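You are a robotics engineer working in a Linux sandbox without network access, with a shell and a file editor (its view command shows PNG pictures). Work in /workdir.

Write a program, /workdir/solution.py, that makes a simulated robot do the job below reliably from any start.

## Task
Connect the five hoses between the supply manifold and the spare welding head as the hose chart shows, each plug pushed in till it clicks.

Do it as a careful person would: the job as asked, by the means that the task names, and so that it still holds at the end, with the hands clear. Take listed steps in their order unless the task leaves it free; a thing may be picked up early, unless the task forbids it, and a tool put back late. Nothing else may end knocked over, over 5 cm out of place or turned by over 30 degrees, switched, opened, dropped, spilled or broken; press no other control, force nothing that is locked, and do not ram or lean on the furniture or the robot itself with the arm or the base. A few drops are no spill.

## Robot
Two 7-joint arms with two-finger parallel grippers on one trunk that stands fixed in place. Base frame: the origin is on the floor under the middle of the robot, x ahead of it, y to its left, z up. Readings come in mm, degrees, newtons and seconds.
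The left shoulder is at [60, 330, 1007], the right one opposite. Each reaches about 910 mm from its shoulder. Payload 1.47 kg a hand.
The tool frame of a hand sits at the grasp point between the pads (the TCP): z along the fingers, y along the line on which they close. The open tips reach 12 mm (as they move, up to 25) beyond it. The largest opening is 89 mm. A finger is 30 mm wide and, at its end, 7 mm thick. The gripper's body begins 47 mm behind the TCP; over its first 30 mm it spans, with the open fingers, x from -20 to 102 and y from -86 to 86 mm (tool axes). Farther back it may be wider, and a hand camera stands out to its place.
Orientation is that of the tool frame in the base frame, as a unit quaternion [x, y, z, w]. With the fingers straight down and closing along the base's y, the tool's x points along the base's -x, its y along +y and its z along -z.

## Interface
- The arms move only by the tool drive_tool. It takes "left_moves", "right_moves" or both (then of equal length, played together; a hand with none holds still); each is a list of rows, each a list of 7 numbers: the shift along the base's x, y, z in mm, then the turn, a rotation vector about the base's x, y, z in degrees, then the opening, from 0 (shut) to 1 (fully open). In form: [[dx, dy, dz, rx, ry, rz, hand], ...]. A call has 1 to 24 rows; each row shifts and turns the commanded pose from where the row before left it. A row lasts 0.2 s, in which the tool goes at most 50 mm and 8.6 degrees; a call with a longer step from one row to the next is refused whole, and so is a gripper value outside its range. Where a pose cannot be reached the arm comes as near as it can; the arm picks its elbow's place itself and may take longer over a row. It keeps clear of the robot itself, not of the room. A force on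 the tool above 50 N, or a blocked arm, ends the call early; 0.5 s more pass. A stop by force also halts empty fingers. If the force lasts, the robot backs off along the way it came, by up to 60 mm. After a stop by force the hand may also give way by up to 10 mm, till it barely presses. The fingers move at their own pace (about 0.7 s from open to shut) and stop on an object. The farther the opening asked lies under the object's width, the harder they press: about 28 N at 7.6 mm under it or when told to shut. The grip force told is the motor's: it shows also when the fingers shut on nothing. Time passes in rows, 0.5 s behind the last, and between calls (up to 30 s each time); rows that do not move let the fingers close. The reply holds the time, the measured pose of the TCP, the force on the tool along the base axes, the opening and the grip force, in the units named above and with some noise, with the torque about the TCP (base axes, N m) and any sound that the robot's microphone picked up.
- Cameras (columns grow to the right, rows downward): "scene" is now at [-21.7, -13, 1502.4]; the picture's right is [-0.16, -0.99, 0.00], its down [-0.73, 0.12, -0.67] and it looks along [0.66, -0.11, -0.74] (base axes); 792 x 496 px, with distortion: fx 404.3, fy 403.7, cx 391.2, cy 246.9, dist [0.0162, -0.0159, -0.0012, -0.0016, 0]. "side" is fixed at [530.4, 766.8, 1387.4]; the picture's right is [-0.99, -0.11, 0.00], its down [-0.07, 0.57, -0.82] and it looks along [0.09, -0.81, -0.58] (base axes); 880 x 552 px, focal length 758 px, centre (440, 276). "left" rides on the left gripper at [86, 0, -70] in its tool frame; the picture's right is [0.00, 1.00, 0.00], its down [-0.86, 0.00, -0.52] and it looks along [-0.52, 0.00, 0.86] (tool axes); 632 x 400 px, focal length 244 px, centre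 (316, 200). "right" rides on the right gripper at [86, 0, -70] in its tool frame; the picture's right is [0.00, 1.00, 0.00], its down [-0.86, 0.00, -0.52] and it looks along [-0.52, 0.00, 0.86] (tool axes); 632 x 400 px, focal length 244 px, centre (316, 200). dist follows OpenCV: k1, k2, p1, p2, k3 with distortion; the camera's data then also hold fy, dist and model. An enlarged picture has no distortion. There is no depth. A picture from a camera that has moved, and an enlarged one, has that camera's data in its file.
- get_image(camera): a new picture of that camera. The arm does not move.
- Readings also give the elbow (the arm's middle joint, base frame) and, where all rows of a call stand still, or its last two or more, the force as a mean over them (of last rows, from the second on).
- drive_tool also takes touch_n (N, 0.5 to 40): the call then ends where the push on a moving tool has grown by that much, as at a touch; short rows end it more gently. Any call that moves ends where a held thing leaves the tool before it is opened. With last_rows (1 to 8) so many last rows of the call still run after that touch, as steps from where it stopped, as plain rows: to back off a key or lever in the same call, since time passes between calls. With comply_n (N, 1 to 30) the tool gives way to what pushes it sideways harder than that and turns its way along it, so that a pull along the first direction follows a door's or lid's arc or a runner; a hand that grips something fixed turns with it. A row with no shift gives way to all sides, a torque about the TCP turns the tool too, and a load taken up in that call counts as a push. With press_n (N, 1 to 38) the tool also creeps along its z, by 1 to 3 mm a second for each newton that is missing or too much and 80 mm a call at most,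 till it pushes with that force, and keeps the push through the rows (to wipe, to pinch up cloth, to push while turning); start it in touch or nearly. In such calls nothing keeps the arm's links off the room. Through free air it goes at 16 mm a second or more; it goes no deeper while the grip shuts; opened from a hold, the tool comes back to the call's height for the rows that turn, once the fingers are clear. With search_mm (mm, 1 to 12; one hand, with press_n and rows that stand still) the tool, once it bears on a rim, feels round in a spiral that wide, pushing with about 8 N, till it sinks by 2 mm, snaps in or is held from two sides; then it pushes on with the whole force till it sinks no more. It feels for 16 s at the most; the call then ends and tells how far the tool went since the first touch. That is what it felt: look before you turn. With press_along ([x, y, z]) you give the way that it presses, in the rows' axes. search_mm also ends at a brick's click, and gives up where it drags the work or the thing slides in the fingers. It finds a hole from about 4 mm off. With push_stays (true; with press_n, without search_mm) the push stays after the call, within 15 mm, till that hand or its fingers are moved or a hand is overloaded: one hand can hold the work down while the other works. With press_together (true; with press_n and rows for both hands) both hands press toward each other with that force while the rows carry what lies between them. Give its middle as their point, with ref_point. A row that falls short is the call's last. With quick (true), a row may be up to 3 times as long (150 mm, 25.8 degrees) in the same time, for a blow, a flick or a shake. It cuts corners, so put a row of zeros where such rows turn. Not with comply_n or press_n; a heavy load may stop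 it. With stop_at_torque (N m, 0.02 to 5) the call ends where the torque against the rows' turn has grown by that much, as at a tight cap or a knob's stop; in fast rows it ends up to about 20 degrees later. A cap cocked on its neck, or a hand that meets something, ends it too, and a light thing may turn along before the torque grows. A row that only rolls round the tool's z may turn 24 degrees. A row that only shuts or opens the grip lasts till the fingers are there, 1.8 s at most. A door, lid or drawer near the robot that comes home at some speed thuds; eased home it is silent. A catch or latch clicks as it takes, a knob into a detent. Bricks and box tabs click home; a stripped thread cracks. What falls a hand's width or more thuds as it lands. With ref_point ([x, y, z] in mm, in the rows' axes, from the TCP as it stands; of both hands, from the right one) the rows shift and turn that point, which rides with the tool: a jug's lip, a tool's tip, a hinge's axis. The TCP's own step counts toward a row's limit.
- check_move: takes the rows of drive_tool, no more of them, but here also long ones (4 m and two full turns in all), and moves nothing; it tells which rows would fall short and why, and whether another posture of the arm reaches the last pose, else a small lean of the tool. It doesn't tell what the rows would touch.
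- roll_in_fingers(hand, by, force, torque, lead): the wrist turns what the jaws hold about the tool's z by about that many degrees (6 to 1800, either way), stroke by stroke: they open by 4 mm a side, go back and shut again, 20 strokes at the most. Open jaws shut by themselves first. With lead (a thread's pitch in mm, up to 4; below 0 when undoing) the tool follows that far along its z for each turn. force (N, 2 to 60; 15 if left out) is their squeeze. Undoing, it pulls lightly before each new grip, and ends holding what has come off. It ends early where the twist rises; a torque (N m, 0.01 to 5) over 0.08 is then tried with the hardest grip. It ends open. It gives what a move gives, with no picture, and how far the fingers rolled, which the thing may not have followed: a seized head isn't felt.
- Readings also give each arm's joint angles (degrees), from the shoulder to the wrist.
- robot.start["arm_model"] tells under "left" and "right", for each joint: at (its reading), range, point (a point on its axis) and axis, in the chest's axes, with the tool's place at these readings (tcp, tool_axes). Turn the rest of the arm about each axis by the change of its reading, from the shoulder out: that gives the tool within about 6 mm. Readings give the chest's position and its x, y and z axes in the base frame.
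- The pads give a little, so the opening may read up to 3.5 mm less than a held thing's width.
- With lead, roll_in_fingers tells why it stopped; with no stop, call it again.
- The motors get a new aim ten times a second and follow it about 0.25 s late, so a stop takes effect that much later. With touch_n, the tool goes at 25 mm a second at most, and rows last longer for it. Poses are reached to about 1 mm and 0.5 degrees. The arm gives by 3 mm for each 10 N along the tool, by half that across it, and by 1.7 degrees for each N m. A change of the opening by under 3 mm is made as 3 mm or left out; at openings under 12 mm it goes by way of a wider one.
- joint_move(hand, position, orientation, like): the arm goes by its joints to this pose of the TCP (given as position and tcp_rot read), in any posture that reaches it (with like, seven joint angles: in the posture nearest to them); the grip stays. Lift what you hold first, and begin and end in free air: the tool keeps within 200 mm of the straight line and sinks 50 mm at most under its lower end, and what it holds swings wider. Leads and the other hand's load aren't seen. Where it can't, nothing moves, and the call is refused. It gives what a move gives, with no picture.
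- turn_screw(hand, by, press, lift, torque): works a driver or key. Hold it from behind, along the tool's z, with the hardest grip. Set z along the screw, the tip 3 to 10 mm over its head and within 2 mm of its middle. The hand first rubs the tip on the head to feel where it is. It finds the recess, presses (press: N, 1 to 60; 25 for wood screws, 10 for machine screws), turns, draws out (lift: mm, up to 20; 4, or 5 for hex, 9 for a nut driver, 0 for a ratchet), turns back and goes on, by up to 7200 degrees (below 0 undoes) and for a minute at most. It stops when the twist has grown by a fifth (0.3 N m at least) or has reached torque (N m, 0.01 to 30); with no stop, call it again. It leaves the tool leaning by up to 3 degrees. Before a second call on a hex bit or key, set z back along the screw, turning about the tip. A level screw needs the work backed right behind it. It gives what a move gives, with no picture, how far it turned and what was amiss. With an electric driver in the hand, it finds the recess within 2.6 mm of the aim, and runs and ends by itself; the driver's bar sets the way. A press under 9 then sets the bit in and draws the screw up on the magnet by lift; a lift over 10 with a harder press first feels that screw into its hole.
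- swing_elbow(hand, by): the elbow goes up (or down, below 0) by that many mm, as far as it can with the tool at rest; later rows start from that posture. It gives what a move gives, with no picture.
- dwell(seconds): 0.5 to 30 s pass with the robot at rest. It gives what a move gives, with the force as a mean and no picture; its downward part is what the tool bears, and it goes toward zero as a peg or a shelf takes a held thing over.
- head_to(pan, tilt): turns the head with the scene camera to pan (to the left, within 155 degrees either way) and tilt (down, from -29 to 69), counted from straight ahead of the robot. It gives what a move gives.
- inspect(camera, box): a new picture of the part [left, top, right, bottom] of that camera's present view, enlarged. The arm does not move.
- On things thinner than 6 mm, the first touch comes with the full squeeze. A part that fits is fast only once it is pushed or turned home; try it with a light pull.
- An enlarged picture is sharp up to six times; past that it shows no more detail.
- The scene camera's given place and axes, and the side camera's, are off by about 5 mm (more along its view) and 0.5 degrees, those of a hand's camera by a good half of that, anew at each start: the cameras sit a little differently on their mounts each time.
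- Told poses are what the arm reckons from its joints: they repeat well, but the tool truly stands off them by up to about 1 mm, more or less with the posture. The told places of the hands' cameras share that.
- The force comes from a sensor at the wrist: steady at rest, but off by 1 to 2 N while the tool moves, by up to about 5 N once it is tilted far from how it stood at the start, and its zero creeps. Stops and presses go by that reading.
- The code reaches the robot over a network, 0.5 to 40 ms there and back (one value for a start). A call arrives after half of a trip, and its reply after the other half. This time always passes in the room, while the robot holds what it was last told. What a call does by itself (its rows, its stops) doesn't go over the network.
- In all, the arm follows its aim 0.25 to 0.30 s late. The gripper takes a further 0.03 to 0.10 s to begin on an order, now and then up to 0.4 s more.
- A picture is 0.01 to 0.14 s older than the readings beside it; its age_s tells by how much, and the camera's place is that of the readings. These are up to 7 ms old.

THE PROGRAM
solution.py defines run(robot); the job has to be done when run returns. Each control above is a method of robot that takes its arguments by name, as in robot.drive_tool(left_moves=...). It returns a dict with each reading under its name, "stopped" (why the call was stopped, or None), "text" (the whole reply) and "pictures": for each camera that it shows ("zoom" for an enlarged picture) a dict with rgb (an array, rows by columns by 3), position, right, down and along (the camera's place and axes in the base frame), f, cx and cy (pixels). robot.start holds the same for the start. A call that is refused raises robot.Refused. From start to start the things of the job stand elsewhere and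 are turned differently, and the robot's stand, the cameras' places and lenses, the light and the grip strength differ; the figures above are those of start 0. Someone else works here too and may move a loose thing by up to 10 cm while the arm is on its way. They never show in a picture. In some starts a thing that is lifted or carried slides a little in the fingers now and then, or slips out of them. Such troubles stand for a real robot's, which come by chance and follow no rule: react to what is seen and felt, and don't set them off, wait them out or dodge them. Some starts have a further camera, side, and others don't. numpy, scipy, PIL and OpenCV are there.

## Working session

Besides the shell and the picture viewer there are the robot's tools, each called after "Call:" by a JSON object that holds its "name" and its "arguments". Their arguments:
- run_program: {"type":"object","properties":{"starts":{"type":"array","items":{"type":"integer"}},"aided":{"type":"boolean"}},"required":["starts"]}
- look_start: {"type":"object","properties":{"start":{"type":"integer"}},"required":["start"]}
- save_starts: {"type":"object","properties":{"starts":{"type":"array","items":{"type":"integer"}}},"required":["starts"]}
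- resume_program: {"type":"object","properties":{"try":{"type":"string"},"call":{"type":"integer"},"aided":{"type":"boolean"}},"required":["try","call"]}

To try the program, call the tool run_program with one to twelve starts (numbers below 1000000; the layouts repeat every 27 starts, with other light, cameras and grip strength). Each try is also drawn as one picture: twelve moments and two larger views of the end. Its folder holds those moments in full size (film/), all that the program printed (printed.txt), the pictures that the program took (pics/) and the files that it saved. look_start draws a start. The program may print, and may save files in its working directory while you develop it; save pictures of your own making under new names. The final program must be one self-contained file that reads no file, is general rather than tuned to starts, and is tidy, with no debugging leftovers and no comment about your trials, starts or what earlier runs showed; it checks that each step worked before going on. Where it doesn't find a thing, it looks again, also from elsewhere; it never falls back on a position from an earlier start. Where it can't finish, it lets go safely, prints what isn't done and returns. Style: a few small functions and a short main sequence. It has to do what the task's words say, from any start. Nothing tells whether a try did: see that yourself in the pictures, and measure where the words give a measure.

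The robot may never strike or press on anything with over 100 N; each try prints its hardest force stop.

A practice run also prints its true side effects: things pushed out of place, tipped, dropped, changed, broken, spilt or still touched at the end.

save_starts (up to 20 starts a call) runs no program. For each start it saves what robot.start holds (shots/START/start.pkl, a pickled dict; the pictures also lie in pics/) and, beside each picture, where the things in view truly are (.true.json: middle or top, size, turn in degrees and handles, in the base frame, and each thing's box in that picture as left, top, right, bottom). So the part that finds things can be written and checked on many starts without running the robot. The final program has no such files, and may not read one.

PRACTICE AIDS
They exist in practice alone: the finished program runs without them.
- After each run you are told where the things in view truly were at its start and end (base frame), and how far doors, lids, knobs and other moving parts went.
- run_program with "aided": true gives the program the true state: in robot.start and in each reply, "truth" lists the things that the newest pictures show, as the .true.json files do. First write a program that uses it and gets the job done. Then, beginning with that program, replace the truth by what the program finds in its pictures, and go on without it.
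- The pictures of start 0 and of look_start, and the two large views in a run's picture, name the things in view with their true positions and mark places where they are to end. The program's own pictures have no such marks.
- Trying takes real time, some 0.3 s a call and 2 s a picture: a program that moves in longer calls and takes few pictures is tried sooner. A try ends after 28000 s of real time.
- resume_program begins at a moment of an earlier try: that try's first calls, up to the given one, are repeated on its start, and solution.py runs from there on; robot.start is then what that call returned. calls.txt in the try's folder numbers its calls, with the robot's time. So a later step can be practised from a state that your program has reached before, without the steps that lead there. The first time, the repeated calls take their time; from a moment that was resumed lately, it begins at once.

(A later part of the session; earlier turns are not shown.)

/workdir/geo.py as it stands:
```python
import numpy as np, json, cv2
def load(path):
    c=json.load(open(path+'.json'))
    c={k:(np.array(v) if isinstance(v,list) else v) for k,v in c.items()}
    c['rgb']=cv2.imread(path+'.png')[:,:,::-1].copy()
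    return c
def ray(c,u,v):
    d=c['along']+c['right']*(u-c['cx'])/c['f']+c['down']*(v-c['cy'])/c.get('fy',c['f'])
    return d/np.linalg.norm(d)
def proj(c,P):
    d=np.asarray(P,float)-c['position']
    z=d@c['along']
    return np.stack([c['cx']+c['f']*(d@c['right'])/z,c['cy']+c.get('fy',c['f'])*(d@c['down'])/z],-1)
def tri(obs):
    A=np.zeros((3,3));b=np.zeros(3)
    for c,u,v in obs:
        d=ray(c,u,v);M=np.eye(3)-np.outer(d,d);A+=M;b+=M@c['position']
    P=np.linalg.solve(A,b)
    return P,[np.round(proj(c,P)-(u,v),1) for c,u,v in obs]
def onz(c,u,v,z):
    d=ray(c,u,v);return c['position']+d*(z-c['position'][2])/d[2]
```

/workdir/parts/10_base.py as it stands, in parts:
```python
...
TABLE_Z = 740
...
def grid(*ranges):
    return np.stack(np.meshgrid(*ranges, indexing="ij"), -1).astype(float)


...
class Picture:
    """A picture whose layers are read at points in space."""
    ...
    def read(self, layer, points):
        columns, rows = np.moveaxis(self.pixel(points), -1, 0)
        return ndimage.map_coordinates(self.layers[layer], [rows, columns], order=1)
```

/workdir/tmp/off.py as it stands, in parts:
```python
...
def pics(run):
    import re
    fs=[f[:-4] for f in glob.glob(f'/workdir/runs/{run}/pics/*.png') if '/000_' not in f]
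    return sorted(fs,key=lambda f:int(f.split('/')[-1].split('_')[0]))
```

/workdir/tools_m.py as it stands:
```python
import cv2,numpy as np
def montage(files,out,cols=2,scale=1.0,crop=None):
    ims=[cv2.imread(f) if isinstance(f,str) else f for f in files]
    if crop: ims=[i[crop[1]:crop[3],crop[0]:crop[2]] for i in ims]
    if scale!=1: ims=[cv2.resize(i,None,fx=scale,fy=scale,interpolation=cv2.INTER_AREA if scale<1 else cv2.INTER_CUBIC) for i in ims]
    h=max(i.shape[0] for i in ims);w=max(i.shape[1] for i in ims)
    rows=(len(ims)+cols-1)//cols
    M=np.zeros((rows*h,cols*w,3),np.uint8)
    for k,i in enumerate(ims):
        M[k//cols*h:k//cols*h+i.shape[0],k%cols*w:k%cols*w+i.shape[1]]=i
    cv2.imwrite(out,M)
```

View /workdir/tmp/a.png

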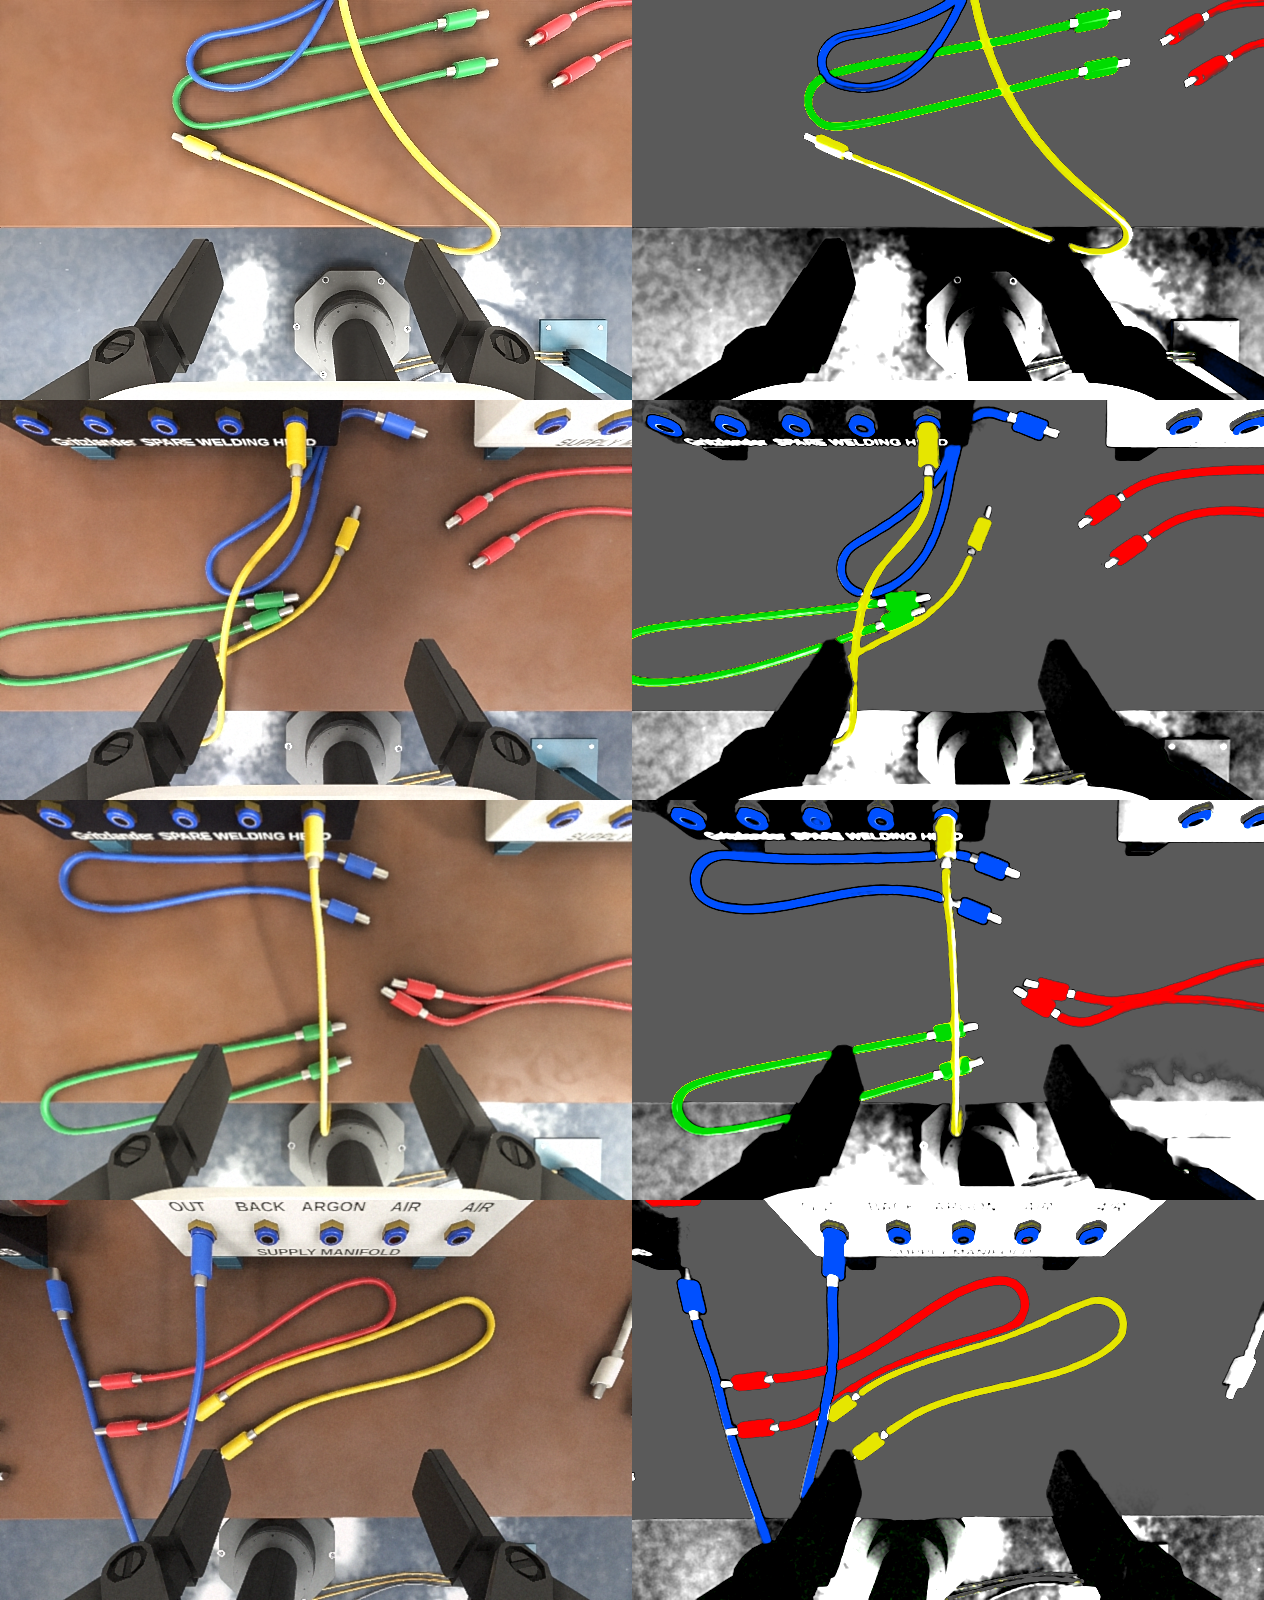

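```bash
cd /workdir && cat > tmp/g.py <<'E'
from off import *
P=pics('018_start0'); c=load(P[20]); z=Picture(c)
print(c['rgb'][132:158:2,198].tolist())
print(z.layers['yellow'][132:158:2,198].round(2))
table = grid(np.arange(480, 760, 5), np.arange(-520, 520, 5), [TABLE_Z])
seen = np.stack([z.read(channel, table) for channel in "rgb"], -1).reshape(-1, 3)
brown = seen[(seen[:, 0] > 1.25 * seen[:, 2] + 8) & (seen[:, 1] < 1.8 * seen[:, 2])]; print(np.median(brown,0))
P=pics('018_start6'); c=load(P[23]); z=Picture(c)
print(c['rgb'][230:300:10,600].tolist())
print(c['rgb'][150,318:330].tolist())
seen = np.stack([z.read(channel, table) for channel in "rgb"], -1).reshape(-1, 3)
brown = seen[(seen[:, 0] > 1.25 * seen[:, 2] + 8) & (seen[:, 1] < 1.8 * seen[:, 2])]; print(np.median(brown,0))
P=pics('018_start1'); c=load(P[20]); z=Picture(c)
print(c['rgb'][170,594:622:2].tolist())
seen = np.stack([z.read(channel, table) for channel in "rgb"], -1).reshape(-1, 3)
brown = seen[(seen[:, 0] > 1.25 * seen[:, 2] + 8) & (seen[:, 1] < 1.8 * seen[:, 2])]; print(np.median(brown,0))
E
python3 tmp/g.py
```

```text
[[79, 58, 43], [74, 53, 37], [72, 48, 26], [147, 122, 44], [247, 221, 65], [255, 251, 86], [254, 254, 123], [254, 255, 169], [255, 254, 208], [255, 255, 233], [255, 253, 231], [255, 255, 215], [155, 108, 67]]
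[0.   0.   0.   0.96 1.   1.   1.   1.   0.34 0.   0.   0.03 0.  ]
[95.05215  68.01722  54.009613]
[[176, 132, 102], [183, 139, 109], [186, 142, 113], [196, 155, 126], [202, 162, 132], [214, 175, 149], [229, 192, 166]]
[[254, 247, 131], [254, 252, 152], [253, 255, 178], [255, 255, 199], [255, 255, 205], [252, 241, 186], [213, 190, 130], [151, 119, 68], [130, 93, 56], [134, 94, 64], [134, 94, 64], [133, 94, 66]]
[94.8523   67.786934 53.793106]
[[37, 26, 19], [129, 119, 101], [157, 144, 129], [166, 159, 140], [183, 172, 158], [199, 189, 172], [217, 207, 190], [229, 220, 206], [242, 236, 222], [244, 240, 234], [247, 240, 239], [248, 245, 239], [255, 252, 248], [132, 110, 98]]
[95.1129   68.066925 54.062553]
```

```bash
cd /workdir && for s in 0 1 2 3 5 6; do echo == $s; grep -A5 'recheck_plug' runs/018_start$s/printed.txt | grep -v push_home | cut -c1-260 | sed 's/ q\[[^]]*\]//'; done
```

```text
== 0
  #50 t89 recheck_plug -> Plug([ 9.65  0.03 15.24] [0.866, 0.0, 0.5] 0.92)
      .51 t91 l n3 d[14.  -0.8 -0.5] -> [673.4, 122.9, 807.5] F[0.4, -0.5, 0.2] gap13.9 
      .52 t92 l n3 d[ 5.1  0.7 -0. ] -> [678.6, 123.6, 807.3] F[0.0, -0.4, 0.2] gap13.9 
      .53 t96 l n2 d[0. 0. 0.] P12 -> [691.0, 123.5, 807.5] F[-1.0, -0.2, 0.1] gap13.9 ['the left tool went since the first touch: [5.1, -0.5, 0.9]', 'stopped in row 2 (left hand): it sank and bears again, or is held from two sid
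      .54 t99 l n12 d[0. 0. 0.] P30 -> [696.7, 123.4, 808.0] F[-32.7, 5.2, 3.9] gap13.9 ['heard: snap']
== 1
  #50 t85 recheck_plug -> Plug([10.09  0.29 14.52] [0.864, -0.0, 0.503] 0.92)
      .51 t86 r n3 d[13.5  0.9 -0.5] -> [673.8, -64.1, 805.5] F[0.4, -0.1, -0.1] gap13.6 
      .52 t88 r n3 d[4.9 0.5 0. ] -> [678.9, -62.5, 805.8] F[0.2, -0.1, 0.0] gap13.6 
      .53 t105 r n2 d[0. 0. 0.] P12 -> [690.7, -63.0, 805.8] F[-10.5, -10.3, 1.2] gap13.6 ['the right tool went since the first touch: [5.2, 1.2, 0.5]']
      .54 t108 r n12 d[0. 0. 0.] P30 -> [695.9, -62.8, 805.9] F[-31.7, -14.9, 3.2] gap13.6 ['heard: snap']
== 2
  #50 t94 recheck_plug -> Plug([10.49 -0.48 16.25] [0.865, -0.0, 0.501] 0.96)
      .51 t96 r n3 d[13.4 -0.4  0.8] -> [674.5, -112.5, 805.8] F[0.1, -0.1, -0.1] gap14.1 
      .52 t97 r n3 d[4.9 0.1 0.4] -> [679.3, -112.0, 806.5] F[0.1, -0.1, -0.1] gap14.1 
      .53 t100 r n2 d[0. 0. 0.] P12 -> [690.2, -112.7, 806.9] F[-0.3, -0.3, 0.2] gap14.1 ['the right tool went since the first touch: [7.0, -0.3, 0.5]', 'stopped in row 2 (right hand): it sank and bears again, or is held from tw
      .54 t103 r n12 d[0. 0. 0.] P30 -> [696.4, -112.2, 806.7] F[-31.9, -5.8, 4.5] gap13.7 ['heard: snap']
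== 3
  #70 t126 recheck_plug -> Plug([ 8.81  0.33 15.34] [0.866, 0.0, 0.5] 0.88)
      .71 t127 l n3 d[14.9 -1.  -0.4] -> [677.6, 123.7, 807.4] F[-0.2, -0.2, 0.1] gap14.0 
      .72 t128 l n2 d[ 3.9  0.4 -0. ] -> [681.2, 124.3, 807.2] F[-0.1, -0.8, -0.4] gap14.0 
      .73 t146 l n2 d[0. 0. 0.] P12 -> [692.3, 122.9, 807.8] F[-9.5, 2.2, 0.7] gap14.0 ['the left tool went since the first touch: [4.8, -0.6, 0.3]']
      .74 t149 l n12 d[0. 0. 0.] P30 -> [697.3, 122.9, 808.0] F[-32.6, 5.6, 3.0] gap14.0 ['heard: snap']
== 5
  #50 t94 recheck_plug -> Plug([ 9.72  0.15 15.42] [0.867, 0.0, 0.499] 0.92)
      .51 t95 l n3 d[13.6  0.6 -0.5] -> [674.4, 123.7, 805.8] F[-0.3, 0.0, 0.1] gap13.9 
      .52 t96 l n3 d[4.6 0.2 0.2] -> [679.1, 123.8, 805.9] F[-0.3, -0.1, 0.1] gap13.9 
      .53 t100 l n2 d[0. 0. 0.] P12 -> [690.7, 123.9, 807.4] F[-1.6, 0.4, 0.0] gap13.9 ['the left tool went since the first touch: [7.9, 0.0, 1.3]', 'stopped in row 2 (left hand): it sank and bears again, or is held from two side
      .54 t102 l n12 d[0. 0. 0.] P30 -> [696.5, 123.5, 807.4] F[-31.6, 6.5, 3.4] gap13.6 ['heard: snap']
--
  #85 t175 recheck_plug -> Plug([ 7.89  0.52 11.33] [0.866, -0.0, 0.5] 0.92)
      .86 t176 r n4 d[16.7 -0.3 -3.1] -> [679.6, -207.9, 802.5] F[0.1, -0.1, 0.7] gap13.6 
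      .87 t177 r n2 d[ 3.9 -0.2  0.8] -> [683.6, -208.5, 803.8] F[0.4, 0.3, 0.8] gap13.6 
      .88 t195 r n2 d[0. 0. 0.] P12 -> [694.7, -208.8, 805.3] F[-7.3, 1.6, -2.4] gap13.6 ['the right tool went since the first touch: [4.8, -0.5, 2.8]']
      .89 t198 r n12 d[0. 0. 0.] P30 -> [700.5, -208.8, 805.7] F[-32.3, -1.3, 0.6] gap13.6 ['heard: snap']
== 6
  #50 t90 recheck_plug -> Plug([ 9.59  0.1  15.09] [0.865, 0.0, 0.502] 0.92)
      .51 t91 l n3 d[13.3 -1.2 -0.6] -> [675.2, 123.6, 804.4] F[-0.2, -0.5, -0.1] gap13.5 
      .52 t92 l n3 d[4.5 0.1 0.3] -> [680.2, 123.8, 805.3] F[-0.5, -0.7, 0.0] gap13.5 
      .53 t109 l n2 d[0. 0. 0.] P12 -> [691.5, 122.8, 807.2] F[-2.3, 4.3, -3.6] gap13.5 ['the left tool went since the first touch: [5.5, -1.1, 2.2]']
      .54 t112 l n12 d[0. 0. 0.] P30 -> [696.5, 122.9, 808.0] F[-32.2, 10.1, -0.1] gap13.5 ['heard: snap']
```

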